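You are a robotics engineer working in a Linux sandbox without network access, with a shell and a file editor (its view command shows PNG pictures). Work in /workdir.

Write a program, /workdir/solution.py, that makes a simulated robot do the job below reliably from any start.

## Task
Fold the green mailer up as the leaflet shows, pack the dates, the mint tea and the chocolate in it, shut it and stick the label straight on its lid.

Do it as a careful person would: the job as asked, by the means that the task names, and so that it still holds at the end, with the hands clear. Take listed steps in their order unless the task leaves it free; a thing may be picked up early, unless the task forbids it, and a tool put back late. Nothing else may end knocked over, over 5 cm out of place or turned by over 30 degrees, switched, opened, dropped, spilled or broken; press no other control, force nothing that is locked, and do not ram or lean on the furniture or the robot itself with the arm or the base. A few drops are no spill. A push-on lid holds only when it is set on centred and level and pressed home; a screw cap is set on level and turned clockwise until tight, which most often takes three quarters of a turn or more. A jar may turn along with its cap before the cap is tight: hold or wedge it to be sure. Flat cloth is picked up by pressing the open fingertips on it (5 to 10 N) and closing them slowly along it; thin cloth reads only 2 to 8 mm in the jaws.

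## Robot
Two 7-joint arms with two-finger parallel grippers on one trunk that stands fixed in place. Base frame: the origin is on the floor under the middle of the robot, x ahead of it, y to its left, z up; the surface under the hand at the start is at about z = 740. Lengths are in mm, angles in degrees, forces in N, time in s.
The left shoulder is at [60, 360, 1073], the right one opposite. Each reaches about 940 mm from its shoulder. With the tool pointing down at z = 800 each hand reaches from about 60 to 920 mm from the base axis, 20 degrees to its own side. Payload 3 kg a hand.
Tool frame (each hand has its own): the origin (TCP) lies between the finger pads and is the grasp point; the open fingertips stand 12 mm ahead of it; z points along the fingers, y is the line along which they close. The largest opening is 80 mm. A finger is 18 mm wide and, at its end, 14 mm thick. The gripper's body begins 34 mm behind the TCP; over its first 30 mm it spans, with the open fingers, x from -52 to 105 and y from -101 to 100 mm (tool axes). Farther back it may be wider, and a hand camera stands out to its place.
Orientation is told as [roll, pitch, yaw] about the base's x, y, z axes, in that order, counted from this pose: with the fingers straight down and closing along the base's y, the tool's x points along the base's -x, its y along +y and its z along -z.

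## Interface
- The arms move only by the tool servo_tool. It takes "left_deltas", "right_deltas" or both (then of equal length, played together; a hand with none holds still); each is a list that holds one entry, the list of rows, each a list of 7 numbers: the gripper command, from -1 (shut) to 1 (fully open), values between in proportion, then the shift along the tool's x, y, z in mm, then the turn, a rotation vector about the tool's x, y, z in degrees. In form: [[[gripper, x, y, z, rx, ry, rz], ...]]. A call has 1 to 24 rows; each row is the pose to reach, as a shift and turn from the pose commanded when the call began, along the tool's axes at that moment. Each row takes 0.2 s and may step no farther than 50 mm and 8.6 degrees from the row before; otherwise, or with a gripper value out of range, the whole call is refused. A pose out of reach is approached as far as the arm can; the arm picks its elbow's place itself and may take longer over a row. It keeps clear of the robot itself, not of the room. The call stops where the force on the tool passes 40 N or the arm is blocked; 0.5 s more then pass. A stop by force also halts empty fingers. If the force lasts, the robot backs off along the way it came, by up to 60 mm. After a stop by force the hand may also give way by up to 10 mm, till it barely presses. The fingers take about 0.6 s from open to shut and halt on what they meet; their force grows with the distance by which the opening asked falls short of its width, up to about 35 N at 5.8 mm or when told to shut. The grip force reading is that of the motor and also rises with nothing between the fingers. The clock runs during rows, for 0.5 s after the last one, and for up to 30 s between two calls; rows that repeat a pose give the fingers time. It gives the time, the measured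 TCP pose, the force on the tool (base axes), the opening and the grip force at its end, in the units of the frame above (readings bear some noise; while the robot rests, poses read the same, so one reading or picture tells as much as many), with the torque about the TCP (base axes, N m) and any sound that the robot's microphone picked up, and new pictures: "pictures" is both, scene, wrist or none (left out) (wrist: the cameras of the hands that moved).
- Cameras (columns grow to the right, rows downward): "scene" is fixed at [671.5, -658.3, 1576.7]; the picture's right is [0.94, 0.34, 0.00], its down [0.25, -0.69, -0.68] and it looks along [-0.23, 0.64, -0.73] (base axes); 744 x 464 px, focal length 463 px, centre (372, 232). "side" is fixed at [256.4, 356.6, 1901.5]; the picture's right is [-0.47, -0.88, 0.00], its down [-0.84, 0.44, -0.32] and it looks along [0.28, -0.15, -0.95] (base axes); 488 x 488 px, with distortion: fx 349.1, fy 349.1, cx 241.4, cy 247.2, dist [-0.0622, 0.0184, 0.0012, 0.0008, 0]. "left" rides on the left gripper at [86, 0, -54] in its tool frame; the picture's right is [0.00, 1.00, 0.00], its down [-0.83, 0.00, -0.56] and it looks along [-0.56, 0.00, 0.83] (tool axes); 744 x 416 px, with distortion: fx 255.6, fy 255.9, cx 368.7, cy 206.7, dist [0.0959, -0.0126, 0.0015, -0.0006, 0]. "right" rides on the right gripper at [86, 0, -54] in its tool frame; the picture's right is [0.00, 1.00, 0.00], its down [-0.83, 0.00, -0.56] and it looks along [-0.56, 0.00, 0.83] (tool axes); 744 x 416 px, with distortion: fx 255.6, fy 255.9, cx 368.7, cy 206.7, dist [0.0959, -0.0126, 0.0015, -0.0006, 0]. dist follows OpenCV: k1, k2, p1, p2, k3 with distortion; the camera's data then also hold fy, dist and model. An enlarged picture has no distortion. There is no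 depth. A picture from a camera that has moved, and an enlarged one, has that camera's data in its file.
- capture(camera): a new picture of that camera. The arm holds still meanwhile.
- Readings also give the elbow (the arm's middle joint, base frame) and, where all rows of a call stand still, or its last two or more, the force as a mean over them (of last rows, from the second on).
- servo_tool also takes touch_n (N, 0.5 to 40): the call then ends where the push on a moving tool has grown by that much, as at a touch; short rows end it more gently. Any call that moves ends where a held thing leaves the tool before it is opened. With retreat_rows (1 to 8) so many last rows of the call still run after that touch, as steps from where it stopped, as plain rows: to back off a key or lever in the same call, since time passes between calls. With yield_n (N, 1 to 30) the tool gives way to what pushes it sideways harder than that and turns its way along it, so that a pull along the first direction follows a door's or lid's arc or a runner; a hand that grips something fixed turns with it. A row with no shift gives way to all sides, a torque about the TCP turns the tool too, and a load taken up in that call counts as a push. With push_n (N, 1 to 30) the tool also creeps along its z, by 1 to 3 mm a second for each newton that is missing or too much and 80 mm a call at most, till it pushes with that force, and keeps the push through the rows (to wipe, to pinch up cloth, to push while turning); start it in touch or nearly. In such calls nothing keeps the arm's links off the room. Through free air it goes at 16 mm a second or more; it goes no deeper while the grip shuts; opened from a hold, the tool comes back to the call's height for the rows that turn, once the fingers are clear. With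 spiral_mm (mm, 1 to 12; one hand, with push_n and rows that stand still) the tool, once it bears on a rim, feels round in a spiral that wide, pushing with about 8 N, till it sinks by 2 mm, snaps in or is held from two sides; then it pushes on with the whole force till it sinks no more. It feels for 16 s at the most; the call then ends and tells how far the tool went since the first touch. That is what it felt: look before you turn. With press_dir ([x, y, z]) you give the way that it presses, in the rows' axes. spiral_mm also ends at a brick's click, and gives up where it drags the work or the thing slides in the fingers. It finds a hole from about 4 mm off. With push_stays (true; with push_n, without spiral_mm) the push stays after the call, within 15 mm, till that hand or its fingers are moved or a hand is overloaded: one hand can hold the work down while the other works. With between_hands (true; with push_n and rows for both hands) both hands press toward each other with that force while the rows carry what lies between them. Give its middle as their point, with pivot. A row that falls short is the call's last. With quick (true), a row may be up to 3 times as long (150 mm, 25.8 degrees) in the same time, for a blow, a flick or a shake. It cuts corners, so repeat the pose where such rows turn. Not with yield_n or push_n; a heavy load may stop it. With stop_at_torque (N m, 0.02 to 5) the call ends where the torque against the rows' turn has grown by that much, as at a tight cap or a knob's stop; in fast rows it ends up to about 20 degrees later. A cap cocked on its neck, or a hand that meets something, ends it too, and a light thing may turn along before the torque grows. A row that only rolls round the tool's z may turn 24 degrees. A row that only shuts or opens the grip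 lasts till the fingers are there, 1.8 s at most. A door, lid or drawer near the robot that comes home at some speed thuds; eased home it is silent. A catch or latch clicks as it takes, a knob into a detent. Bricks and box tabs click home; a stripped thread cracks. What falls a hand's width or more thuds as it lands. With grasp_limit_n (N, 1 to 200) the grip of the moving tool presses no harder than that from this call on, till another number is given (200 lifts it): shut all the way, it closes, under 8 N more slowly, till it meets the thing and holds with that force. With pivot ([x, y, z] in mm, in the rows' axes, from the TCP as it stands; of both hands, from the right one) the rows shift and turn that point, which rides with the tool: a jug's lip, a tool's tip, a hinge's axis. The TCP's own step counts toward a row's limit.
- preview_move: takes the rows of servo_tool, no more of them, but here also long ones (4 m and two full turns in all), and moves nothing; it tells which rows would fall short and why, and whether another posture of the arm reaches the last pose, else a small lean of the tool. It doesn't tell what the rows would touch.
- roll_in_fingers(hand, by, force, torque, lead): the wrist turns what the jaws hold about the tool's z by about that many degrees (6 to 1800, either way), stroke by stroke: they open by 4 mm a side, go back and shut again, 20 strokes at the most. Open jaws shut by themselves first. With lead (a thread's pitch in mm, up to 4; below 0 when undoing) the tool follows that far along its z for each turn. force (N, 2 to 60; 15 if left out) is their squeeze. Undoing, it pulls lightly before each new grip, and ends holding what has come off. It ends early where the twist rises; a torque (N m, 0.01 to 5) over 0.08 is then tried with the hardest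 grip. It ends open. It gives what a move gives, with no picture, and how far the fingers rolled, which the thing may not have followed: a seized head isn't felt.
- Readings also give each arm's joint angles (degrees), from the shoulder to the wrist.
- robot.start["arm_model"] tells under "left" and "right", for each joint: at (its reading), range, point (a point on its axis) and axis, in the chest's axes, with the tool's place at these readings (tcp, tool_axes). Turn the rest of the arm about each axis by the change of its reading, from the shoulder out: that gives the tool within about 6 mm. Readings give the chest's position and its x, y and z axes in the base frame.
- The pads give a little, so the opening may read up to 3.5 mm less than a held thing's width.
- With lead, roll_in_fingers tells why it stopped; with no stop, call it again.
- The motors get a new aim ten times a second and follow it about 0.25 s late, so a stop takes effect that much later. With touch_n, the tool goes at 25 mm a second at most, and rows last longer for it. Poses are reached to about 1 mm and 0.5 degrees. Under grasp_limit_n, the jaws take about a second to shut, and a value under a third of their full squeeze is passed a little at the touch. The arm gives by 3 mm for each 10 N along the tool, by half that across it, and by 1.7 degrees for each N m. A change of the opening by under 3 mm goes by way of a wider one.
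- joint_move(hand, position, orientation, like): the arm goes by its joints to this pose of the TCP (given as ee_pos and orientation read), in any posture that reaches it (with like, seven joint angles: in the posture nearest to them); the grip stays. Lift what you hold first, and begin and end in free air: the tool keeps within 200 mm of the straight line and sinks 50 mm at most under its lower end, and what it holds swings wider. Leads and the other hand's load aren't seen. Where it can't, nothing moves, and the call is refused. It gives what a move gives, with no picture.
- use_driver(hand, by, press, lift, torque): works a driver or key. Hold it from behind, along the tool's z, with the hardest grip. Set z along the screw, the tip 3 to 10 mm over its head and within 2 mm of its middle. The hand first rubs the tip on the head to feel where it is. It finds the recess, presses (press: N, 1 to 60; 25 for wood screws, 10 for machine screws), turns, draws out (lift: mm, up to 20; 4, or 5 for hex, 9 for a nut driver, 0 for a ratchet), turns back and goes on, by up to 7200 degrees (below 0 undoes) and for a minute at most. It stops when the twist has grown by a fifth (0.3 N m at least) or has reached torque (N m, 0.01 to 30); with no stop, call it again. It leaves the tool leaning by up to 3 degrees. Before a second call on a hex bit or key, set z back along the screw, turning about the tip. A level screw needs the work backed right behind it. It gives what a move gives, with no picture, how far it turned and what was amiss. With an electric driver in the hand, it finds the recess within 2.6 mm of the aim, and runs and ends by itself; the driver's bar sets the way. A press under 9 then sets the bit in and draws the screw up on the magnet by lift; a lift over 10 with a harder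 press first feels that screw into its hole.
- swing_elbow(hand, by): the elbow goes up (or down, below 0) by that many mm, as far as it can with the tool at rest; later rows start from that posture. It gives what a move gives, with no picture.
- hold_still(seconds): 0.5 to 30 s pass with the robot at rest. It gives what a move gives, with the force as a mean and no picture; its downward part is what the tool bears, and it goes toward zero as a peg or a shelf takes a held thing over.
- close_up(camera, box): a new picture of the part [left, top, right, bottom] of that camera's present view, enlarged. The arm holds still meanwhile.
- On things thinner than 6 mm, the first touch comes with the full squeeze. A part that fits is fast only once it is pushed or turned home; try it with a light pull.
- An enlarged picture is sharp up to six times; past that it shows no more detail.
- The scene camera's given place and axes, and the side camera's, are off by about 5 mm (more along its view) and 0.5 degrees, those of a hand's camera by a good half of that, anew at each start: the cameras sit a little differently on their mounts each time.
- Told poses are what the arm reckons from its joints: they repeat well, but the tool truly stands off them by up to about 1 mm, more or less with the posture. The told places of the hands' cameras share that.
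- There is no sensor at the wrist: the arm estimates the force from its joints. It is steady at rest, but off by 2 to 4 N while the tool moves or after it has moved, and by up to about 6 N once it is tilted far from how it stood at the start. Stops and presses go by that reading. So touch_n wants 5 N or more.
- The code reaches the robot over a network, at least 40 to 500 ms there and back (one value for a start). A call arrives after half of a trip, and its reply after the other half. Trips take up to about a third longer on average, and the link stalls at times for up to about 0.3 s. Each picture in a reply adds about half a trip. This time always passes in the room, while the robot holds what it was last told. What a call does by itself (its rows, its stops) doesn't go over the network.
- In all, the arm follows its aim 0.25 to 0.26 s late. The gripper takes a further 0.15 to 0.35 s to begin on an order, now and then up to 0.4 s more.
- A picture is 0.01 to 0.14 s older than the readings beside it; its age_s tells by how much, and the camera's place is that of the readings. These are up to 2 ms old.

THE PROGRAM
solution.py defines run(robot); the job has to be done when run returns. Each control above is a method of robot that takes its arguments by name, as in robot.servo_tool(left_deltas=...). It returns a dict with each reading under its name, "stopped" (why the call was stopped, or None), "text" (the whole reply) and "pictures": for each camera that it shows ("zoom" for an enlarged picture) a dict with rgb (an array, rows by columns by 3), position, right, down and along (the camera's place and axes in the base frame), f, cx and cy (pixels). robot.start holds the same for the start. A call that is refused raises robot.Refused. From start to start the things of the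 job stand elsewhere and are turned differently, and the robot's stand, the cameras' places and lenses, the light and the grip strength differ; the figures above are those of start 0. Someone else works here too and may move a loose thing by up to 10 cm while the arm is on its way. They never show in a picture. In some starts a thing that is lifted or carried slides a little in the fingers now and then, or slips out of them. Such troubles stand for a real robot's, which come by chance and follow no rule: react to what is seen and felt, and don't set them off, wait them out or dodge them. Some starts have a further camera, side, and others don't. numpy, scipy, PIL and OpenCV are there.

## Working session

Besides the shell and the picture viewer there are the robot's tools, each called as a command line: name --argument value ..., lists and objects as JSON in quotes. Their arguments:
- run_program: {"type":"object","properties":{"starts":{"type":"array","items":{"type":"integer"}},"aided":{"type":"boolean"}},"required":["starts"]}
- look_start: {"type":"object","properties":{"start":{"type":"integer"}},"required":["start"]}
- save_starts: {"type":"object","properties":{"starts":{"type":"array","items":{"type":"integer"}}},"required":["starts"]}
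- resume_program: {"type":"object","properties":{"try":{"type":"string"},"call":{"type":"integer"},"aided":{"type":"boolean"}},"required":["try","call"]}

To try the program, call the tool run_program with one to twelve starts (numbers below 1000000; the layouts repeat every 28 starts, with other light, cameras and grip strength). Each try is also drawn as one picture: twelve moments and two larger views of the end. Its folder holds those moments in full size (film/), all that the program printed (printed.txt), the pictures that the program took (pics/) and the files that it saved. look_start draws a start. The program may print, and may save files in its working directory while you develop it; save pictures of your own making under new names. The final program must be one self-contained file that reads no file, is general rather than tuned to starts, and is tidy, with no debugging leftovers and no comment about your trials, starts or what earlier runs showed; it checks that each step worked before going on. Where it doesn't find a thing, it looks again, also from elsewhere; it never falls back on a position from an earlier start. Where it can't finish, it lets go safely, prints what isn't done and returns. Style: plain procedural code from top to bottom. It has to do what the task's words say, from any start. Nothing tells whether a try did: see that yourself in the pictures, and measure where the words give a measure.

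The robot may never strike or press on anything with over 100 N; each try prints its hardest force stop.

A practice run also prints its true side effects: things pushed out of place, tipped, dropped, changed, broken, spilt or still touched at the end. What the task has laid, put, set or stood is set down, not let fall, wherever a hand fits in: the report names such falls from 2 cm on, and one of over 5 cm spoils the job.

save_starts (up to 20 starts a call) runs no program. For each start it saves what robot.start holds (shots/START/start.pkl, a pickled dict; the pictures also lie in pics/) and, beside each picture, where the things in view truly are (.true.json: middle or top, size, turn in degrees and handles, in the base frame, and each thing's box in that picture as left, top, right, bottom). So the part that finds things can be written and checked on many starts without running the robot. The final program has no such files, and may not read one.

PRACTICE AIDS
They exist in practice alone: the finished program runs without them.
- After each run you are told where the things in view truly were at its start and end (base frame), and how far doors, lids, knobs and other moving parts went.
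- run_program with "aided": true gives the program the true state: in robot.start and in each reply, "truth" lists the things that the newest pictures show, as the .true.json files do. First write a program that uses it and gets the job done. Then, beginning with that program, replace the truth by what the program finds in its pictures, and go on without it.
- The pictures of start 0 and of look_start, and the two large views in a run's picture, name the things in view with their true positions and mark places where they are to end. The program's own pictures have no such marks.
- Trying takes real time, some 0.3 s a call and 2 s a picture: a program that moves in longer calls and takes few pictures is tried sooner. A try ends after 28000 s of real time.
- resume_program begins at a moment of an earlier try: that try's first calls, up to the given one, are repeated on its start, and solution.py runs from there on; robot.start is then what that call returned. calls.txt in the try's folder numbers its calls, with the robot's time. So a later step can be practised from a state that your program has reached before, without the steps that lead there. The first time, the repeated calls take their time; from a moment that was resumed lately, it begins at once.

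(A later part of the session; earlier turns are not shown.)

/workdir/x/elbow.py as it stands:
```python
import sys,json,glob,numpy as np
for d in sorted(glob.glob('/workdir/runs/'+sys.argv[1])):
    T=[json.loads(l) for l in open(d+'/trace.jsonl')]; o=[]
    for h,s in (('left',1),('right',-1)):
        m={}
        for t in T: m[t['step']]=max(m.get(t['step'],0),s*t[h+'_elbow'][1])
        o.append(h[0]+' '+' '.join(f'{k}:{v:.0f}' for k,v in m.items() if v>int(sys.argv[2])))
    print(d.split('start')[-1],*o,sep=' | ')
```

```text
truly, at the start (base frame, mm): green mailer middle [559.0, 16.0, 741.0], turned -66.0 degrees; dates middle [624.0, 380.0, 757.0], turned 151.0 degrees; green mailer inside top [562.0, 18.0, 743.0], turned -66.0 degrees; mint tea middle [666.0, 454.0, 757.0], turned 151.0 degrees; chocolate middle [707.0, 529.0, 757.0], turned 151.0 degrees; label middle [649.0, -408.0, 815.0], turned -76.0 degrees; beige work board middle [666.0, 454.0, 744.0], turned 151.0 degrees; green mailer right wall top middle [633.0, -148.0, 741.0], turned to 0.0 degrees (shut 90.0, open 0.0); green mailer right outer wall middle [616.0, -111.0, 741.0], turned to -0.0 degrees (shut 90.0, open 0.0); green mailer right inner wall middle [649.0, -183.0, 741.0], turned to 0.0 degrees (shut 90.0, open 0.0); green mailer right back ear middle [688.0, -60.0, 741.0], turned to 0.0 degrees (shut 90.0, open 0.0); green mailer left inner wall middle [468.0, 215.0, 741.0], turned to 0.0 degrees (shut 90.0, open 0.0); green mailer right lid wing middle [766.0, -21.0, 741.0], turned to 0.0 degrees (shut 90.0, open 0.0); green mailer right front ear middle [530.0, -132.0, 741.0], turned to -0.0 degrees (shut 90.0, open 0.0); green mailer left wall top middle [484.0, 180.0,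 741.0], turned to 0.0 degrees (shut 90.0, open 0.0); green mailer back wall middle [639.0, 52.0, 741.0], turned to -0.0 degrees (shut 90.0, open 0.0)
truly, at the end (base frame, mm): green mailer middle [528.0, 50.0, 741.0], turned -91.0 degrees; dates middle [532.0, 53.0, 751.0], turned 89.0 degrees; green mailer inside top [532.0, 50.0, 743.0], turned -91.0 degrees; mint tea middle [531.0, 50.0, 767.0], turned 90.0 degrees; chocolate middle [530.0, 37.0, 783.0], turned 89.0 degrees; label middle [528.0, 35.0, 814.0], turned -89.0 degrees; green mailer right wall top middle [526.0, -50.0, 814.0], turned to 94.4 degrees (shut 90.0, open 0.0); green mailer left wall top middle [529.0, 150.0, 815.0], turned to 85.5 degrees (shut 90.0, open 0.0); green mailer right outer wall middle [526.0, -54.0, 778.0], turned to 89.7 degrees (shut 90.0, open 0.0); green mailer left outer wall middle [529.0, 153.0, 778.0], turned to 89.6 degrees (shut 90.0, open 0.0); green mailer right front ear middle [495.0, -50.0, 778.0], turned to 89.4 degrees (shut 90.0, open 0.0); green mailer right lid wing middle [529.0, -40.0, 785.0], turned to 94.6 degrees (shut 90.0, open 0.0); green mailer left front ear middle [497.0, 150.0, 778.0], turned to 89.4 degrees (shut 90.0, open 0.0); green mailer left lid wing middle [532.0, 140.0, 785.0], turned to 94.0 degrees (shut 90.0, open 0.0); green mailer right inner wall middle [526.0, -47.0, 778.0], turned to 85.0 degrees (shut 90.0, open 0.0); green mailer left inner wall middle [529.0, 146.0, 779.0], turned to 93.9 degrees (shut 90.0, open 0.0)
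truly, parts that move: green mailer right wall top turns from 90 (shut) to 0 (open) degrees: 0 at the start, 0 to 94.6 on the way, 94.4 at the end; green mailer right outer wall turns from 90 (shut) to 0 (open) degrees: -0 at the start, -0 to 90.4 on the way, 89.7 at the end; green mailer right inner wall turns from 90 (shut) to 0 (open) degrees: 0 at the start, 0 to 112.1 on the way, 85 at the end; green mailer right back ear turns from 90 (shut) to 0 (open) degrees: 0 at the start, -27.8 to 148.6 on the way, 89.7 at the end; green mailer left inner wall turns from 90 (shut) to 0 (open) degrees: 0 at the start, -0.1 to 112.5 on the way, 93.9 at the end; green mailer right lid wing turns from 90 (shut) to 0 (open) degrees: 0 at the start, 0 to 161.6 on the way, 94.6 at the end; green mailer right front ear turns from 90 (shut) to 0 (open) degrees: -0 at the start, -16.5 to 151.2 on the way, 89.4 at the end; green mailer left wall top turns from 90 (shut) to 0 (open) degrees: 0 at the start, -0.6 to 93.5 on the way, 85.5 at the end

start 103844: the program ran to its end; ended at 1196 s after 541 calls; force stops 1, the hardest at 40 N; side effects: none; picture: runs/092_start103844/film.png
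truly, at the start (base frame, mm): green mailer middle [592.0, 91.0, 741.0], turned -119.0 degrees; dates middle [620.0, 380.0, 757.0], turned -153.0 degrees; green mailer inside top [595.0, 89.0, 743.0], turned -119.0 degrees; mint tea middle [582.0, 456.0, 757.0], turned -153.0 degrees; chocolate middle [544.0, 532.0, 757.0], turned -153.0 degrees; label middle [625.0, -308.0, 815.0], turned -108.0 degrees; green mailer right wall top middle [505.0, -66.0, 741.0], turned to 0.0 degrees (shut 90.0, open 0.0); green mailer right outer wall middle [524.0, -31.0, 741.0], turned to -0.0 degrees (shut 90.0, open 0.0); green mailer right inner wall middle [486.0, -100.0, 741.0], turned to 0.0 degrees (shut 90.0, open 0.0); green mailer right front ear middle [457.0, 26.0, 741.0], turned to -0.0 degrees (shut 90.0, open 0.0); green mailer right back ear middle [608.0, -58.0, 741.0], turned to 0.0 degrees (shut 90.0, open 0.0); green mailer front wall middle [515.0, 134.0, 741.0], turned to -0.0 degrees (shut 90.0, open 0.0); green mailer back wall middle [669.0, 49.0, 741.0], turned to -0.0 degrees (shut 90.0, open 0.0); green mailer right lid wing middle [686.0, -97.0, 741.0], turned to 0.0 degrees (shut 90.0, open 0.0); beige work board middle [582.0, 456.0, 744.0], turned -153.0 degrees; green mailer lid middle [745.0, 7.0, 741.0], turned to -0.0 degrees (shut 90.0, open 0.0)
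truly, at the end (base frame, mm): green mailer middle [528.0, 25.0, 741.0], turned -91.0 degrees; dates middle [533.0, 29.0, 751.0], turned 89.0 degrees; green mailer inside top [532.0, 25.0, 743.0], turned -91.0 degrees; mint tea middle [534.0, 26.0, 767.0], turned 89.0 degrees; chocolate middle [533.0, 25.0, 783.0], turned 89.0 degrees; label middle [528.0, 10.0, 814.0], turned -91.0 degrees; green mailer left wall top middle [531.0, 125.0, 815.0], turned to 85.2 degrees (shut 90.0, open 0.0); green mailer right wall top middle [526.0, -75.0, 814.0], turned to 94.5 degrees (shut 90.0, open 0.0); green mailer left outer wall middle [531.0, 129.0, 778.0], turned to 89.6 degrees (shut 90.0, open 0.0); green mailer right outer wall middle [526.0, -78.0, 778.0], turned to 89.7 degrees (shut 90.0, open 0.0); green mailer left front ear middle [499.0, 126.0, 778.0], turned to 89.4 degrees (shut 90.0, open 0.0); green mailer right front ear middle [494.0, -74.0, 778.0], turned to 89.4 degrees (shut 90.0, open 0.0); green mailer left lid wing middle [533.0, 115.0, 785.0], turned to 94.5 degrees (shut 90.0, open 0.0); green mailer right lid wing middle [529.0, -65.0, 785.0], turned to 93.2 degrees (shut 90.0, open 0.0); green mailer left inner wall middle [531.0, 122.0, 779.0], turned to 94.2 degrees (shut 90.0, open 0.0); green mailer right inner wall middle [526.0, -71.0, 778.0], turned to 85.0 degrees (shut 90.0, open 0.0)
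truly, parts that move: green mailer right wall top turns from 90 (shut) to 0 (open) degrees: 0 at the start, -0.1 to 95 on the way, 94.5 at the end; green mailer right outer wall turns from 90 (shut) to 0 (open) degrees: -0 at the start, -0 to 90.4 on the way, 89.7 at the end; green mailer right inner wall turns from 90 (shut) to 0 (open) degrees: 0 at the start, -0.1 to 109.7 on the way, 85 at the end; green mailer right front ear turns from 90 (shut) to 0 (open) degrees: -0 at the start, -16 to 149 on the way, 89.4 at the end; green mailer right back ear turns from 90 (shut) to 0 (open) degrees: 0 at the start, -26.5 to 147 on the way, 89.5 at the end; green mailer front wall turns from 90 (shut) to 0 (open) degrees: -0 at the start, -0 to 143.8 on the way, 84.8 at the end; green mailer back wall turns from 90 (shut) to 0 (open) degrees: -0 at the start, -0 to 147.3 on the way, 91.1 at the end; green mailer right lid wing turns from 90 (shut) to 0 (open) degrees: 0 at the start, 0 to 158.9 on the way, 93.2 at the end

start 358706: the program ran to its end; ended at 1387 s after 599 calls; force stops 1, the hardest at 40 N; side effects: none; picture: runs/092_start358706/film.png
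truly, at the start (base frame, mm): green mailer middle [502.0, 25.0, 741.0], turned -66.0 degrees; dates middle [592.0, 597.0, 757.0], turned -11.0 degrees; green mailer inside top [506.0, 26.0, 743.0], turned -66.0 degrees; mint tea middle [576.0, 513.0, 757.0], turned -11.0 degrees; chocolate middle [559.0, 430.0, 757.0], turned -11.0 degrees; label middle [573.0, -310.0, 815.0], turned -74.0 degrees; green mailer right lid wing middle [709.0, -12.0, 741.0], turned to 0.0 degrees (shut 90.0, open 0.0); green mailer right back ear middle [631.0, -52.0, 741.0], turned to 0.0 degrees (shut 90.0, open 0.0); green mailer lid middle [661.0, 97.0, 741.0], turned to -0.0 degrees (shut 90.0, open 0.0); green mailer back wall middle [582.0, 61.0, 741.0], turned to -0.0 degrees (shut 90.0, open 0.0); green mailer right outer wall middle [560.0, -103.0, 741.0], turned to -0.0 degrees (shut 90.0, open 0.0); green mailer right wall top middle [576.0, -139.0, 741.0], turned to 0.0 degrees (shut 90.0, open 0.0); green mailer right inner wall middle [592.0, -175.0, 741.0], turned to 0.0 degrees (shut 90.0, open 0.0); green mailer tuck flap middle [736.0, 131.0, 741.0], turned to -0.0 degrees (shut 90.0, open 0.0); green mailer right front ear middle [474.0, -123.0, 741.0], turned to -0.0 degrees (shut 90.0, open 0.0); label feeder middle [619.0, -297.0, 777.0], turned -74.0 degrees
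truly, at the end (base frame, mm): green mailer middle [482.0, 71.0, 741.0], turned -102.0 degrees; green mailer inside top [485.0, 70.0, 743.0], turned -102.0 degrees; mint tea middle [485.0, 69.0, 767.0], turned -102.0 degrees; chocolate middle [487.0, 70.0, 783.0], turned -102.0 degrees; label middle [479.0, 58.0, 814.0], turned -104.0 degrees; green mailer right wall top middle [461.0, -27.0, 814.0], turned to 94.1 degrees (shut 90.0, open 0.0); green mailer left wall top middle [502.0, 169.0, 815.0], turned to 85.8 degrees (shut 90.0, open 0.0); green mailer right outer wall middle [460.0, -30.0, 778.0], turned to 89.7 degrees (shut 90.0, open 0.0); green mailer left outer wall middle [503.0, 173.0, 778.0], turned to 89.6 degrees (shut 90.0, open 0.0); green mailer right front ear middle [430.0, -20.0, 778.0], turned to 89.4 degrees (shut 90.0, open 0.0); green mailer left front ear middle [471.0, 176.0, 778.0], turned to 89.4 degrees (shut 90.0, open 0.0); green mailer right lid wing middle [466.0, -17.0, 786.0], turned to 95.5 degrees (shut 90.0, open 0.0); green mailer left lid wing middle [502.0, 158.0, 786.0], turned to 95.2 degrees (shut 90.0, open 0.0); green mailer right inner wall middle [462.0, -23.0, 778.0], turned to 85.4 degrees (shut 90.0, open 0.0); green mailer left inner wall middle [501.0, 166.0, 779.0], turned to 93.6 degrees (shut 90.0, open 0.0); green mailer right back ear middle [488.0, -32.0, 776.0], turned to 89.5 degrees (shut 90.0, open 0.0)
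truly, parts that move: green mailer right lid wing turns from 90 (shut) to 0 (open) degrees: 0 at the start, 0 to 162.9 on the way, 95.5 at the end; green mailer right back ear turns from 90 (shut) to 0 (open) degrees: 0 at the start, -27.8 to 148.5 on the way, 89.5 at the end; green mailer lid turns from 90 (shut) to 0 (open) degrees: -0 at the start, -95.4 to 95.6 on the way, 91.6 at the end; green mailer back wall turns from 90 (shut) to 0 (open) degrees: -0 at the start, -0 to 148 on the way, 91.1 at the end; green mailer right outer wall turns from 90 (shut) to 0 (open) degrees: -0 at the start, -0 to 90.4 on the way, 89.7 at the end; green mailer right wall top turns from 90 (shut) to 0 (open) degrees: 0 at the start, 0 to 94.9 on the way, 94.1 at the end; green mailer right inner wall turns from 90 (shut) to 0 (open) degrees: 0 at the start, 0 to 109.6 on the way, 85.4 at the end; green mailer tuck flap turns from 90 (shut) to 0 (open) degrees: -0 at the start, -0 to 98.6 on the way, 87.9 at the end

start 348495: the program ran to its end; ended at 1339 s after 568 calls; force stops 2, the hardest at 40 N; side effects: none; picture: runs/092_start348495/film.png
truly, at the start (base frame, mm): green mailer middle [523.0, -4.0, 741.0], turned -116.0 degrees; dates middle [614.0, 397.0, 757.0], turned -113.0 degrees; green mailer inside top [527.0, -6.0, 743.0], turned -116.0 degrees; mint tea middle [535.0, 429.0, 757.0], turned -113.0 degrees; chocolate middle [457.0, 462.0, 757.0], turned -113.0 degrees; label middle [538.0, -263.0, 815.0], turned -115.0 degrees; beige work board middle [535.0, 429.0, 744.0], turned -113.0 degrees; green mailer right front ear middle [391.0, -76.0, 741.0], turned to -0.0 degrees (shut 90.0, open 0.0); green mailer front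 wall middle [445.0, 35.0, 741.0], turned to 0.0 degrees (shut 90.0, open 0.0); green mailer right outer wall middle [461.0, -130.0, 741.0], turned to -0.0 degrees (shut 90.0, open 0.0); leaflet middle [825.0, 342.0, 873.0], turned -84.0 degrees; green mailer left inner wall middle [620.0, 192.0, 741.0], turned to 0.0 degrees (shut 90.0, open 0.0); green mailer right wall top middle [444.0, -166.0, 741.0], turned to 0.0 degrees (shut 90.0, open 0.0); green mailer right inner wall middle [427.0, -200.0, 741.0], turned to 0.0 degrees (shut 90.0, open 0.0); green mailer left wall top middle [603.0, 157.0, 741.0], turned to 0.0 degrees (shut 90.0, open 0.0); green mailer left front ear middle [500.0, 144.0, 741.0], turned to -0.0 degrees (shut 90.0, open 0.0)
truly, at the end (base frame, mm): green mailer middle [448.0, 56.0, 741.0], turned -90.0 degrees; dates middle [451.0, 61.0, 751.0], turned -90.0 degrees; green mailer inside top [452.0, 56.0, 743.0], turned -90.0 degrees; mint tea middle [452.0, 58.0, 767.0], turned 90.0 degrees; chocolate middle [452.0, 55.0, 783.0], turned 89.0 degrees; label middle [447.0, 41.0, 814.0], turned -90.0 degrees; green mailer left wall top middle [448.0, 156.0, 815.0], turned to 86.1 degrees (shut 90.0, open 0.0); green mailer right wall top middle [447.0, -44.0, 814.0], turned to 94.5 degrees (shut 90.0, open 0.0); green mailer right outer wall middle [447.0, -47.0, 778.0], turned to 89.7 degrees (shut 90.0, open 0.0); green mailer left outer wall middle [448.0, 160.0, 778.0], turned to 89.6 degrees (shut 90.0, open 0.0); green mailer right front ear middle [415.0, -44.0, 778.0], turned to 89.4 degrees (shut 90.0, open 0.0); green mailer left front ear middle [417.0, 157.0, 778.0], turned to 89.4 degrees (shut 90.0, open 0.0); green mailer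 right lid wing middle [450.0, -34.0, 785.0], turned to 93.5 degrees (shut 90.0, open 0.0); green mailer left lid wing middle [451.0, 145.0, 786.0], turned to 95.7 degrees (shut 90.0, open 0.0); green mailer left inner wall middle [448.0, 153.0, 779.0], turned to 93.3 degrees (shut 90.0, open 0.0); green mailer right inner wall middle [447.0, -40.0, 778.0], turned to 84.9 degrees (shut 90.0, open 0.0)
truly, parts that move: green mailer right front ear turns from 90 (shut) to 0 (open) degrees: -0 at the start, -17.1 to 148.2 on the way, 89.4 at the end; green mailer front wall turns from 90 (shut) to 0 (open) degrees: 0 at the start, 0 to 144.2 on the way, 84.8 at the end; green mailer right outer wall turns from 90 (shut) to 0 (open) degrees: -0 at the start, -0.2 to 90.3 on the way, 89.7 at the end; green mailer left inner wall turns from 90 (shut) to 0 (open) degrees: 0 at the start, -0.1 to 112 on the way, 93.3 at the end; green mailer right wall top turns from 90 (shut) to 0 (open) degrees: 0 at the start, 0 to 95.1 on the way, 94.5 at the end; green mailer right inner wall turns from 90 (shut) to 0 (open) degrees: 0 at the start, 0 to 110.4 on the way, 84.9 at the end; green mailer left wall top turns from 90 (shut) to 0 (open) degrees: 0 at the start, -0.6 to 91.3 on the way, 86.1 at the end; green mailer left front ear turns from 90 (shut) to 0 (open) degrees: -0 at the start, -17.1 to 154 on the way, 89.4 at the end
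```

```bash
cd /workdir && cp -r src src_092 && sed -n '/^#20/,$p' runs/092_start543990/log.txt | cut -c1-220 | head -80
```

```text
#20 [400] t=851 changing hands
  [407] v107 q.94(246) (381,-2,11) err(0.4,-1.3,0.1)
#21 [408] t=866 shutting the lid
  [411] v109 q.96(269) (382,-3,11) err(1.2,-1.9,0.3)
  [417] v111 q.94(227) (382,-3,11) err(1.3,-1.9,0.2)
  [424] v113 q.95(227) (382,-1,11) err(1.4,-1.2,0.4) L=15/15
  ![434] ['shut_lid:1486', 'park:783', 'mind_left_elbow:175', 'swing_elbow_up:168'] ['left hand OOR: row 1']
  ![436] ['shut_lid:1486', 'park:783', 'mind_left_elbow:175', 'swing_elbow_up:168'] ['left hand OOR: row 1']
  ![438] ['shut_lid:1486', 'park:783', 'mind_left_elbow:175', 'swing_elbow_up:168'] ['left hand OOR: row 1']
  ![440] ['shut_lid:1486', 'park:783', 'mind_left_elbow:175', 'swing_elbow_up:168'] ['left hand OOR: row 1']
  ![442] ['shut_lid:1486', 'park:784', 'raise_elbow:270', 'swing_elbow_up:168'] ['left hand OOR: row 1']
  [446] v115 q.91(232) (381,-1,12) err(0.1,-1.5,-0.5) B=90 L=85
  T B=90 L=93 T=87
#22 [447] t=950 sticking the label on
  [449] v117 q.90(162) (381,-1,12) err(0.1,-1.5,-0.5)
  ![450] ['stick_label:1554'] ['left hand OOR: row 3 (row 3: joint 5, 6 at its end (1 is at the shoulder); short by 5.0 mm and 4.0 degrees)']
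Setback in sticking the label on: a pose is out of reach
  ![456] ['clear_away:1741', 'clear_away:1636', 'let_go:803', 'park:784', 'raise_elbow:270', 'swing_elbow_up:168'] ['left hand OOR: row 1']
  [461] v119 q.87(158 F)>.87(178)>.88(181) (381,-2,12) err(-0.2,-1.5,-0.5)
  [463] v121 q.87(176) (381,-1,11) err(-0.3,-1.5,-0.5)
  ![466] ['stick_label:1554'] ['left hand OOR: row 3 (row 3: joint 5, 6 at its end (1 is at the shoulder); short by 4.0 mm and 4.0 degrees)']
Setback in sticking the label on: a pose is out of reach
  ![472] ['clear_away:1741', 'clear_away:1636', 'let_go:803', 'park:784', 'raise_elbow:270', 'swing_elbow_up:168'] ['left hand OOR: row 1']
  [477] v125 q.87(161) (381,-1,11) err(0.1,-1.5,-0.5)
  [479] v127 q.87(158) (381,-1,12) err(0.2,-1.5,-0.5)
  ![482] ['stick_label:1554'] ['left hand OOR: row 3 (row 3: joint 5, 6 at its end (1 is at the shoulder); short by 5.0 mm and 4.0 degrees)']
Setback in sticking the label on: a pose is out of reach
  ![488] ['clear_away:1741', 'clear_away:1636', 'let_go:803', 'park:784', 'raise_elbow:270', 'swing_elbow_up:168'] ['left hand OOR: row 1']
  [493] v131 q.86(154) (381,-1,12) err(0.2,-1.3,-0.5)
  [495] v133 q.87(157) (381,-1,12) err(0.2,-1.2,-0.5)
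  ![498] ['stick_label:1554'] ['left hand OOR: row 3 (row 3: joint 5, 6 at its end (1 is at the shoulder); short by 5.0 mm and 4.0 degrees)']
Setback in sticking the label on: a pose is out of reach
  ![504] ['clear_away:1741', 'clear_away:1636', 'let_go:803', 'park:784', 'raise_elbow:270', 'swing_elbow_up:168'] ['left hand OOR: row 1']
Not done: sticking the label on; pressing the labe
END t= 1001.6
```

```bash
cd /workdir && grep -E "^Setback|blocked|FORCE" runs/092*/log.txt | cut -c1-220; python3 x/elbow.py '092*' 480 | tail -20
```

```text
runs/092_start103844/log.txt:  ![26] ['raise_front_wall:981', 'lift_by_edge:955'] stopped in row 12 (right hand): FORCE at 40 N
runs/092_start103844/log.txt:Setback in raising the front wall: stopped in row 12 (right hand): FORCE at 40 N
runs/092_start135847/log.txt:Setback in packing the chocolate: stopped in row 15 (left hand): the held thing left the tool
runs/092_start170061/log.txt:  ![26] ['raise_front_wall:981', 'lift_by_edge:956'] stopped in row 2 (left hand): FORCE at 40 N
runs/092_start170061/log.txt:Setback in raising the front wall: stopped in row 2 (left hand): FORCE at 40 N
runs/092_start348495/log.txt:  ![76] ['raise_back_wall:992', 'lift_by_edge:955'] stopped in row 11 (left hand): FORCE at 40 N
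runs/092_start348495/log.txt:Setback in raising the back wall: stopped in row 11 (left hand): FORCE at 40 N
runs/092_start348495/log.txt:  ![94] ['raise_back_wall:992', 'lift_by_edge:955'] stopped in row 11 (left hand): FORCE at 40 N
runs/092_start348495/log.txt:Setback in raising the back wall: stopped in row 11 (left hand): FORCE at 40 N
runs/092_start358706/log.txt:  ![25] ['raise_front_wall:981', 'lift_by_edge:956'] stopped in row 12 (left hand): FORCE at 40 N
runs/092_start358706/log.txt:Setback in raising the front wall: stopped in row 12 (left hand): FORCE at 40 N
runs/092_start358706/log.txt:Setback in packing the dates: stopped in row 9 (left hand): the held thing left the tool
runs/092_start543990/log.txt:Setback in sticking the label on: a pose is out of reach
runs/092_start543990/log.txt:Setback in sticking the label on: a pose is out of reach
runs/092_start543990/log.txt:Setback in sticking the label on: a pose is out of reach
runs/092_start543990/log.txt:Setback in sticking the label on: a pose is out of reach
runs/092_start828606/log.txt:  ![25] ['raise_front_wall:981', 'lift_by_edge:955'] stopped in row 12 (left hand): FORCE at 40 N
runs/092_start828606/log.txt:Setback in raising the front wall: stopped in row 12 (left hand): FORCE at 40 N
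runs/092_start828606/log.txt:  ![75] ['raise_back_wall:990', 'press_on:822', 'bear_down:249'] stopped in row 2 (left hand): FORCE at 40 N
runs/092_start828606/log.txt:Setback in raising the back wall: stopped in row 2 (left hand): FORCE at 40 N
103844 | l  | r 
135847 | l 19:492 | r 
170061 | l  | r 
199206 | l  | r 
229343 | l  | r 5:585
347577 | l  | r 5:578
348495 | l  | r 
358706 | l 17:519 | r 
543990 | l 21:680 | r 
677027 | l  | r 
828606 | l  | r 
921212 | l  | r 
```

```bash
cd /workdir && cat src/70_lid.py src/90_run.py
```

```text
def beside_lid(s, behind, y, up, grip=FIST, roll=0, lean=90, point=TIP, recline=0):
    """The hand lies level beside the upright lid, `behind` its plane and `up` from the table along it."""
    slope = known['back'] + known['lid'] - recline
    x, z = lid_hinge() + (up - HEIGHT) * unit(slope) + behind * unit(slope - 90)
    return at(x, s * y, z, s * 90, lx=90 - slope - roll, ly=s * lean, grip=grip, point=point)


def lid_hinge():
    return (WALL_X, HALF_CARD) + HEIGHT * unit(known['back'])


def fold_wing(attempt, hand):
    def arc(angle):
        y, ahead = 52 * unit(angle) + HALF_CARD * unit(angle - 90)
        return finger(-ahead, 92 + y, (0, s * BACK, 12))

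    def finger(behind, y, point=TIP):
        roll = max(0, 82 - known['back'] - known['lid'])  # keeps the hand's body level above the table
        return beside_lid(s, behind, y, 130, roll=roll, lean=90 if hand == 'left' else 80, point=point)

    s, wing = SIDE[hand], f'{hand} wing'
    if hand == 'left':
        hold_side_wall()
    else:
        hold_front_wall('left', 'right')
    go(hand, beside_lid(s, 30, 200, 240, lean=50), finger(30, 190), finger(28, 144), step=25)
    go(hand, *[arc(angle) for angle in range(0, 91, 10)], finger(-55, 80), finger(-48, 56), step=5)
    if hand == 'right':
        known.update(back=83.0, lid=1.0)  # the last push leans the back wall as far as its ears let it
    go(hand, finger(-22 + 2 * min(attempt, 2), 56), step=5)
    dwell(5)
    go(hand, finger(-50, 56), finger(-55, 100), finger(-55, 150), step=10)
    park(hand, by(hand, y=s * 50, z=60))
    known[wing] = 93.0
    look({wing: (60, 114)})
    require(wing, 91 - attempt)


def fold_tuck(attempt):
    """Pinch the tuck flap, break the lid's own crease with this long lever, then bend the flap."""
    def pinch(angle, y, grip, recline=0):
        up, ahead = 42 * unit(angle)
        return beside_lid(1, -ahead, y, HEIGHT + LID_DEPTH + up, grip, roll=angle, recline=recline)

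    hold_side_wall()
    start = known['tuck']
    go('left', at(0, 190, 200, grip=50), pinch(start, 150, 50), pinch(start, 62, 50), step=25)
    go('left', pinch(start, 62, 0), wait=3)
    if not attempt:
        go('left', *[pinch(start, 62, 0, recline) for recline in (8, 16, 23, 12, 0)], step=5)
    go('left', *[pinch(angle, 62, 0) for angle in np.linspace(start, 100, 17)])
    dwell(3)
    go('left', *[pinch(angle, 62, 0) for angle in range(96, 59, -6)], *[pinch(60, 62, 40)] * 4)
    go('left', pinch(60, 140, 40), step=13)
    park('left', by('left', y=60))
    known['tuck'] = 56.0
    look({'lid': (-18, 12), 'tuck': (0, 90), 'left wing': (-21, 9)})
    require('tuck', 42, 80)


def open_lid(attempt):
    """Bend the lid far back by its wing, to make room for the hand that packs."""
    def edge(angle, out=63.5, y=70):
        x, z = (60, 74) + 57 * unit(angle) + out * unit(angle + 90)
        return at(x, y, z, 90, lx=-angle, ly=90, grip=FIST, point=(-8.8, 0, 12))

    hold_side_wall()
    go('left', edge(83, 78, 150), step=25)
    go('left', edge(83, 78), step=13)
    go('left', *[edge(angle) for angle in (83, *range(70, -11, -10))], step=6)
    dwell(4)
    go('left', *[edge(angle) for angle in (0, 10, 20, 30)], edge(30, 80), edge(30, 80, 140), step=10)
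    park('left')
    known['lid'] = -60.0
    look({'lid': (-81, 24)})
    require('lid', -90, -48)


# ---------------------------------------------------------------- packing

GRIP_INSET = 16  # a good is taken this near to one end, so that its other end can dip to the box's floor
CARRY_HEIGHT = 135
SOFT_GRIP = 5


def floor_for(name):
    return 2 * HALF_CARD + GOODS_HEIGHT * list(GOODS).index(name)


def seek_good(name):
    """Look for a good from high up, at one place after the other."""
    for x, y in (room.places[name][:2, 3], (known['x'], known['y'] + 60), (500, 350), (620, 450)):
        settle('left', by('left', z=max(0, 200 - tip('left')[2])),
               at(np.clip(x, 420, 640), y, 260, -45, 14, -14, 80, frame=shift(0, 0, known['z'])))
        frame = find_good([picture('left')], name, (x, y), 260)
        if frame is not None:
            return frame
    raise Setback(f'the {name} was not found')


def over_good(name):
    """Bring the open hand down over a good until it stays put; gives its frame, with y toward the robot."""
    frame = room.places[name]
    for height in (130, 55, 55, 55, 55, 55):
        x, y = frame[:2, 3]
        bearing = np.degrees(np.arctan2(y - SHOULDER['left'][1], x - SHOULDER['left'][0]))
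        grasp = shift(x, y, known['z'] + BOARD_HEIGHT) @ turn(z=wrap(yaw_of(frame), bearing - 30, 180) + 90)
        way = [at(0, 25, up, -90, grip=80, frame=grasp) for up in (190, height)]
        near = np.linalg.norm(rig.aim['left'][:2, 3] - (x, y)) < 90
        settle('left', *(way[1:] if near else [by('left', z=max(0, 190 - tip('left')[2])), *way]))
        if height > 100:
            raise_elbow('left')
        view = picture('left')
        found = find_good([view], name, (x, y), 130)
        frame = room.places[name] = seek_good(name) if found is None else found
        if all(abs(into(mailer(), frame[:3, 3])[:2]) < (WALL_X, WALL_Y + 30)):
            raise Setback(f'the {name} lies on the box')
        if height < 100 and np.linalg.norm(frame[:2, 3] - (x, y)) < 8 and found is not None:
            return shift(*frame[:3, 3]) @ turn(z=wrap(yaw_of(frame) + 90, yaw_of(grasp), 180)), view
    raise Setback(f'the {name} does not stay put')


def hemmed_in(view, name, grasp, y):
    """Whether another good lies where the fingers would go down beside this one."""
    xs = np.outer((-1, 1), GOODS[name][1] / 2 + np.arange(4, 24, 1.5))
    pixels = [project(view, out_of(grasp, grid(xs, y + np.arange(-12, 13, 2), z))) for z in (0, GOODS_HEIGHT)]
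    return any(np.minimum(*[sample(view, other, layer) for layer in pixels]).mean() > 0.02
               for other in GOODS if other != name)


def take_good(name, lean):
    """Grip a good by its near end, after pushing that out from between its neighbours if need be."""
    def finger(y, z, grip, ly=lean):
        return at(0, y, z, -90, ly=ly, grip=grip, frame=grasp)

    length, width = GOODS[name]
    y = length / 2 - GRIP_INSET
    grasp, view = over_good(name)
    push = next((push for push in range(0, 51, 10) if not hemmed_in(view, name, grasp, y + push)), 50)
    if push:
        go('left', finger(-length / 2 - 20, 50, FIST, 12), finger(-length / 2 - 20, 20, FIST, 12), step=13)
        go('left', finger(-length / 2 - 20, 4, FIST, 12), finger(push - length / 2 - 6, 4, FIST, 12), step=5, touch_n=9)
        go('left', finger(push - length / 2 - 15, 4, FIST, 12), finger(push - length / 2 - 15, 55, FIST, 12), step=13)
        grasp, view = over_good(name)
        if hemmed_in(view, name, grasp, y):
            raise Setback(f'there is no room for the fingers beside the {name}')
    go('left', finger(y, 24, width + 12), step=13, wait=2)
    feel('left', finger(y, 0 if push else -BOARD_HEIGHT, None))
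    floor = tip('left')[2] - BOARD_HEIGHT
    if floor > 6:
        raise Setback(f'the fingers met something beside the {name}')
    z = 4 if floor > -4 else 4 - BOARD_HEIGHT
    go('left', finger(y, z, None), finger(y, z, 0), wait=7, grasp_limit_n=SOFT_GRIP)
    rig.carried = width, finger(y, CARRY_HEIGHT - BOARD_HEIGHT, None), finger(y, z, None)
    check_grip(name)
    go('left', finger(y, 20, 0), rig.carried[1], step=20)
    check_grip(name)


def check_grip(name):
    if abs(opening('left') - GOODS[name][1]) > 8:
        raise Setback(f'the {name} is not in the fingers')


def look_into_box(name):
    """Where a good lies in the mailer's frame, as seen from straight above the left wall."""
    settle('left', by('left', z=max(0, 150 - tip('left')[2])), at(-5, 45, 170, -90, ly=-22, grip=80))
    frame = find_good([picture('left')], name, out_of(mailer(), (0, 60, 0))[:2], 170, floor_for(name))
    if frame is None:
        return np.inf, np.inf
    room.places[name] = frame
    return into(mailer(), frame[:3, 3])[:2]


def set_right(name):
    """Tells whether a good lies in the box, after laying it flat and dragging it out of the flaps' way."""
    def sweep(beyond, z):  # along the top of the left wall, toward the side where the good's foot stands
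        return at(np.clip(x, -20, 15), 100 + (beyond if y > 100 else -beyond), z, lx=-15, grip=FIST)

    def fingertip(x, y, z):  # the hand is rolled so that one finger reaches deep into the box
        return at(np.clip(x, -22, 22), y + 25, z, ly=-30, grip=80, point=(0, -54, 12))

    x, y = look_into_box(name)
    if abs(x) < 70 and 45 < y < 160:
        go('left', sweep(-60, 140), step=25)
        go('left', sweep(-60, 82), sweep(50, 82), step=5)
        x, y = look_into_box(name)
    for _ in range(4):
        if abs(x) > WALL_X or abs(y) > 45:
            return False
        if x > -15 and abs(y) + GOODS[name][0] / 2 < 82:
            break
        above = floor_for(name) + GOODS_HEIGHT + 6
        settle('left', fingertip(x, y, 130), fingertip(x, y, 90), step=25)
        feel('left', fingertip(x, y, above), step=5)
        go('left', *[by('left')] * 10, by('left', 5 - x, -y), step=4, push_n=6, press_dir=downward('left'))
        x, y = look_into_box(name)
    return True


def pack(attempt, name):
    """Lay a good on the stack in the box; the hand's body comes to just above the walls."""
    def put(z, grip=0):
        return at(3, length / 2 - GRIP_INSET, z, -90, grip=grip)

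    layer, (length, width) = list(GOODS).index(name), GOODS[name]
    if known['lid'] > -35:
        open_lid(attempt)
    hold_side_wall()
    if attempt and set_right(name):
        return
    take_good(name, (15, 6, 0)[layer])
    go('left', at(0, 220, CARRY_HEIGHT, -90), step=25)
    approach('left', lambda: [put(CARRY_HEIGHT)], step=20)
    check_grip(name)
    go('left', put(100), step=13)
    go('left', put((36, 36, 40)[layer]), step=5, touch_n=15)
    check_grip(name)
    rig.carried = None
    go('left', by('left', grip=width + 7), wait=5)
    go('left', put(100, None), step=8, grasp_limit_n=200)
    if not set_right(name):
        raise Setback(f'the {name} is not in the box')


# ---------------------------------------------------------------- shutting

def lead_lid_in():
    """Raise the lid, take lid and tuck flap as a roof between the fingers and lead the flap into the box."""
    def hinge(angle):
        return np.array([np.interp(angle, (20, 80), (60, 50)), HEIGHT + HALF_CARD])

    def peg(angle, y=72, above=0):
        x, z = hinge(angle) + 78 * unit(angle) + np.interp(angle, (10, 30, 80, 105), (13, 17, 17, 11)) * unit(angle - 90)
        return at(x, y, z + above, 90, lx=np.interp(angle, (25, 100), (0, 75)), ly=90, grip=FIST)

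    def roof(angle, below_ridge, roll, lean=90):
        x, z = hinge(angle) + (LID_DEPTH - below_ridge) * unit(angle) + HALF_CARD * unit(angle - 90)
        return at(x, 66, z, 90, lx=roll, ly=lean, grip=54, point=(-8.8, -27, 12))

    hold_side_wall()
    go('left', at(20, 160, 200, grip=FIST), peg(10, 140, 100), peg(10, 125), step=25)
    go('left', *[peg(angle) for angle in range(10, 111, 10)], step=10)
    go('left', roof(105, 20, 75), step=5, wait=1)
    known.update(back=89.0, lid=10.0)
    look({'lid': (-12, 24)})
    go('left', *[roof(*place) for place in ((108, 20, 50), (111, 22, 29), (116, 30, 17), (122, 38, 7), (128, 46, -3),
                                            (133, 50, -7), (140, 51, -12), (147, 52, -16), (153, 52, -18))], step=3, swing=5)
    go('left', roof(158, 46, -14, 88), roof(164, 40, -6, 85), roof(170, 38, 0, 82), step=2)
    del rig.holds['right']
    settle('right', by('right', z=15), by('right', y=-40, z=60), step=13)


def shut_lid(attempt):
    """The right hand takes the lid over from the left one and presses it home."""
    if known['lid'] < 60:
        lead_lid_in()
    go('right', at(-40, -100, 160, grip=FIST), at(-40, -60, 160, 90), at(-38, -20, 115, 90), step=25)
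    go('right', at(-38, -20, 84, 90), step=3, touch_n=20)
    go('left', by('left', z=20), by('left', y=100, z=90), step=20)
    go('right', by('right'), wait=20, push_n=14)
    park('left')
    go('right', by('right', z=20), step=1.5)
    park('right', by('right', z=60))
    known.update(lid=91.0, tuck=88.0)
    look({'back': (90, 90), 'lid': (40, 94)})
    require('lid', 81)
    known.update(lid=91.0, tuck=88.0)
    rig.latched += ['back', 'tuck', 'left wing', 'right wing']


# ---------------------------------------------------------------- the job

def free_hands(attempt):
    for hand in sorted(SIDE, key=lambda hand: hand in rig.holds):
        let_go(hand)
    look()


STEPS = [
    ('finding the things', 3, survey),
    ('raising the front wall', 8, raise_front_wall),
    ('raising the back wall', 8, raise_back_wall),
    ('folding the back wall', 4, fold_back_wall),
    ('straightening the lid', 4, straighten_lid),
    ('folding the front wall', 4, fold_front_wall),
    ('changing hands', 4, free_hands),
    ('folding the left ears', 4, fold_ears, 'left'),
    ('rolling the left wall in', 6, roll_side_wall, 'left'),
    ('changing hands', 4, free_hands),
    ('folding the right ears', 4, fold_ears, 'right'),
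    ('rolling the right wall in', 6, roll_side_wall, 'right'),
    ('folding the right wing', 4, fold_wing, 'right'),
    ('changing hands', 4, free_hands),
    ('folding the tuck flap', 4, fold_tuck),
    ('folding the left wing', 4, fold_wing, 'left'),
    ('opening the lid wide', 4, open_lid),
    *[(f'packing the {name}', 6, pack, name) for name in GOODS],
    ('changing hands', 4, free_hands),
    ('shutting the lid', 4, shut_lid),
    ('sticking the label on', 4, stick_label),
    ('pressing the label down', 4, press_label)]


def clear_away():
    """Let go with the working hand, then with the holding one; a hand that is hemmed in gets further turns."""
    busy = sorted(SIDE, key=lambda hand: hand in rig.holds)
    for hand in busy * 3:
        try:
            if hand in busy:
                let_go(hand)
                busy.remove(hand)
        except (Setback, rig.robot.Refused):
            rig.carried = None
            if tip(hand)[2] > 120:
                unwind(hand, (480, SIDE[hand] * 360, TABLE_Z + 300), (0, 0, 0))


def perform(what, tries, step, *arguments):
    """Do one step; after a setback let go, look afresh and try again. Tells whether it worked."""
    for attempt in range(tries):
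        room.margin = 25 if attempt < 2 else 40  # after two setbacks the hands are given more room
        try:
            if attempt and step is not survey:
                look(thorough=True)
            step(attempt, *arguments)
            return True
        except (Setback, rig.robot.Refused) as setback:
            print(f'Setback in {what}: {setback}')
            clear_away()
    return False


def run(robot):
    rig.robot, rig.reply = robot, robot.start
    for hand in SIDE:
        rig.aim[hand], rig.grip[hand] = measured(hand), opening(hand)
    for index, step in enumerate(STEPS):
        if not perform(*step):
            print('Not done:', '; '.join(step[0] for step in STEPS[index:]))
            return
    print('The mailer is folded, packed, shut and labelled.')
```

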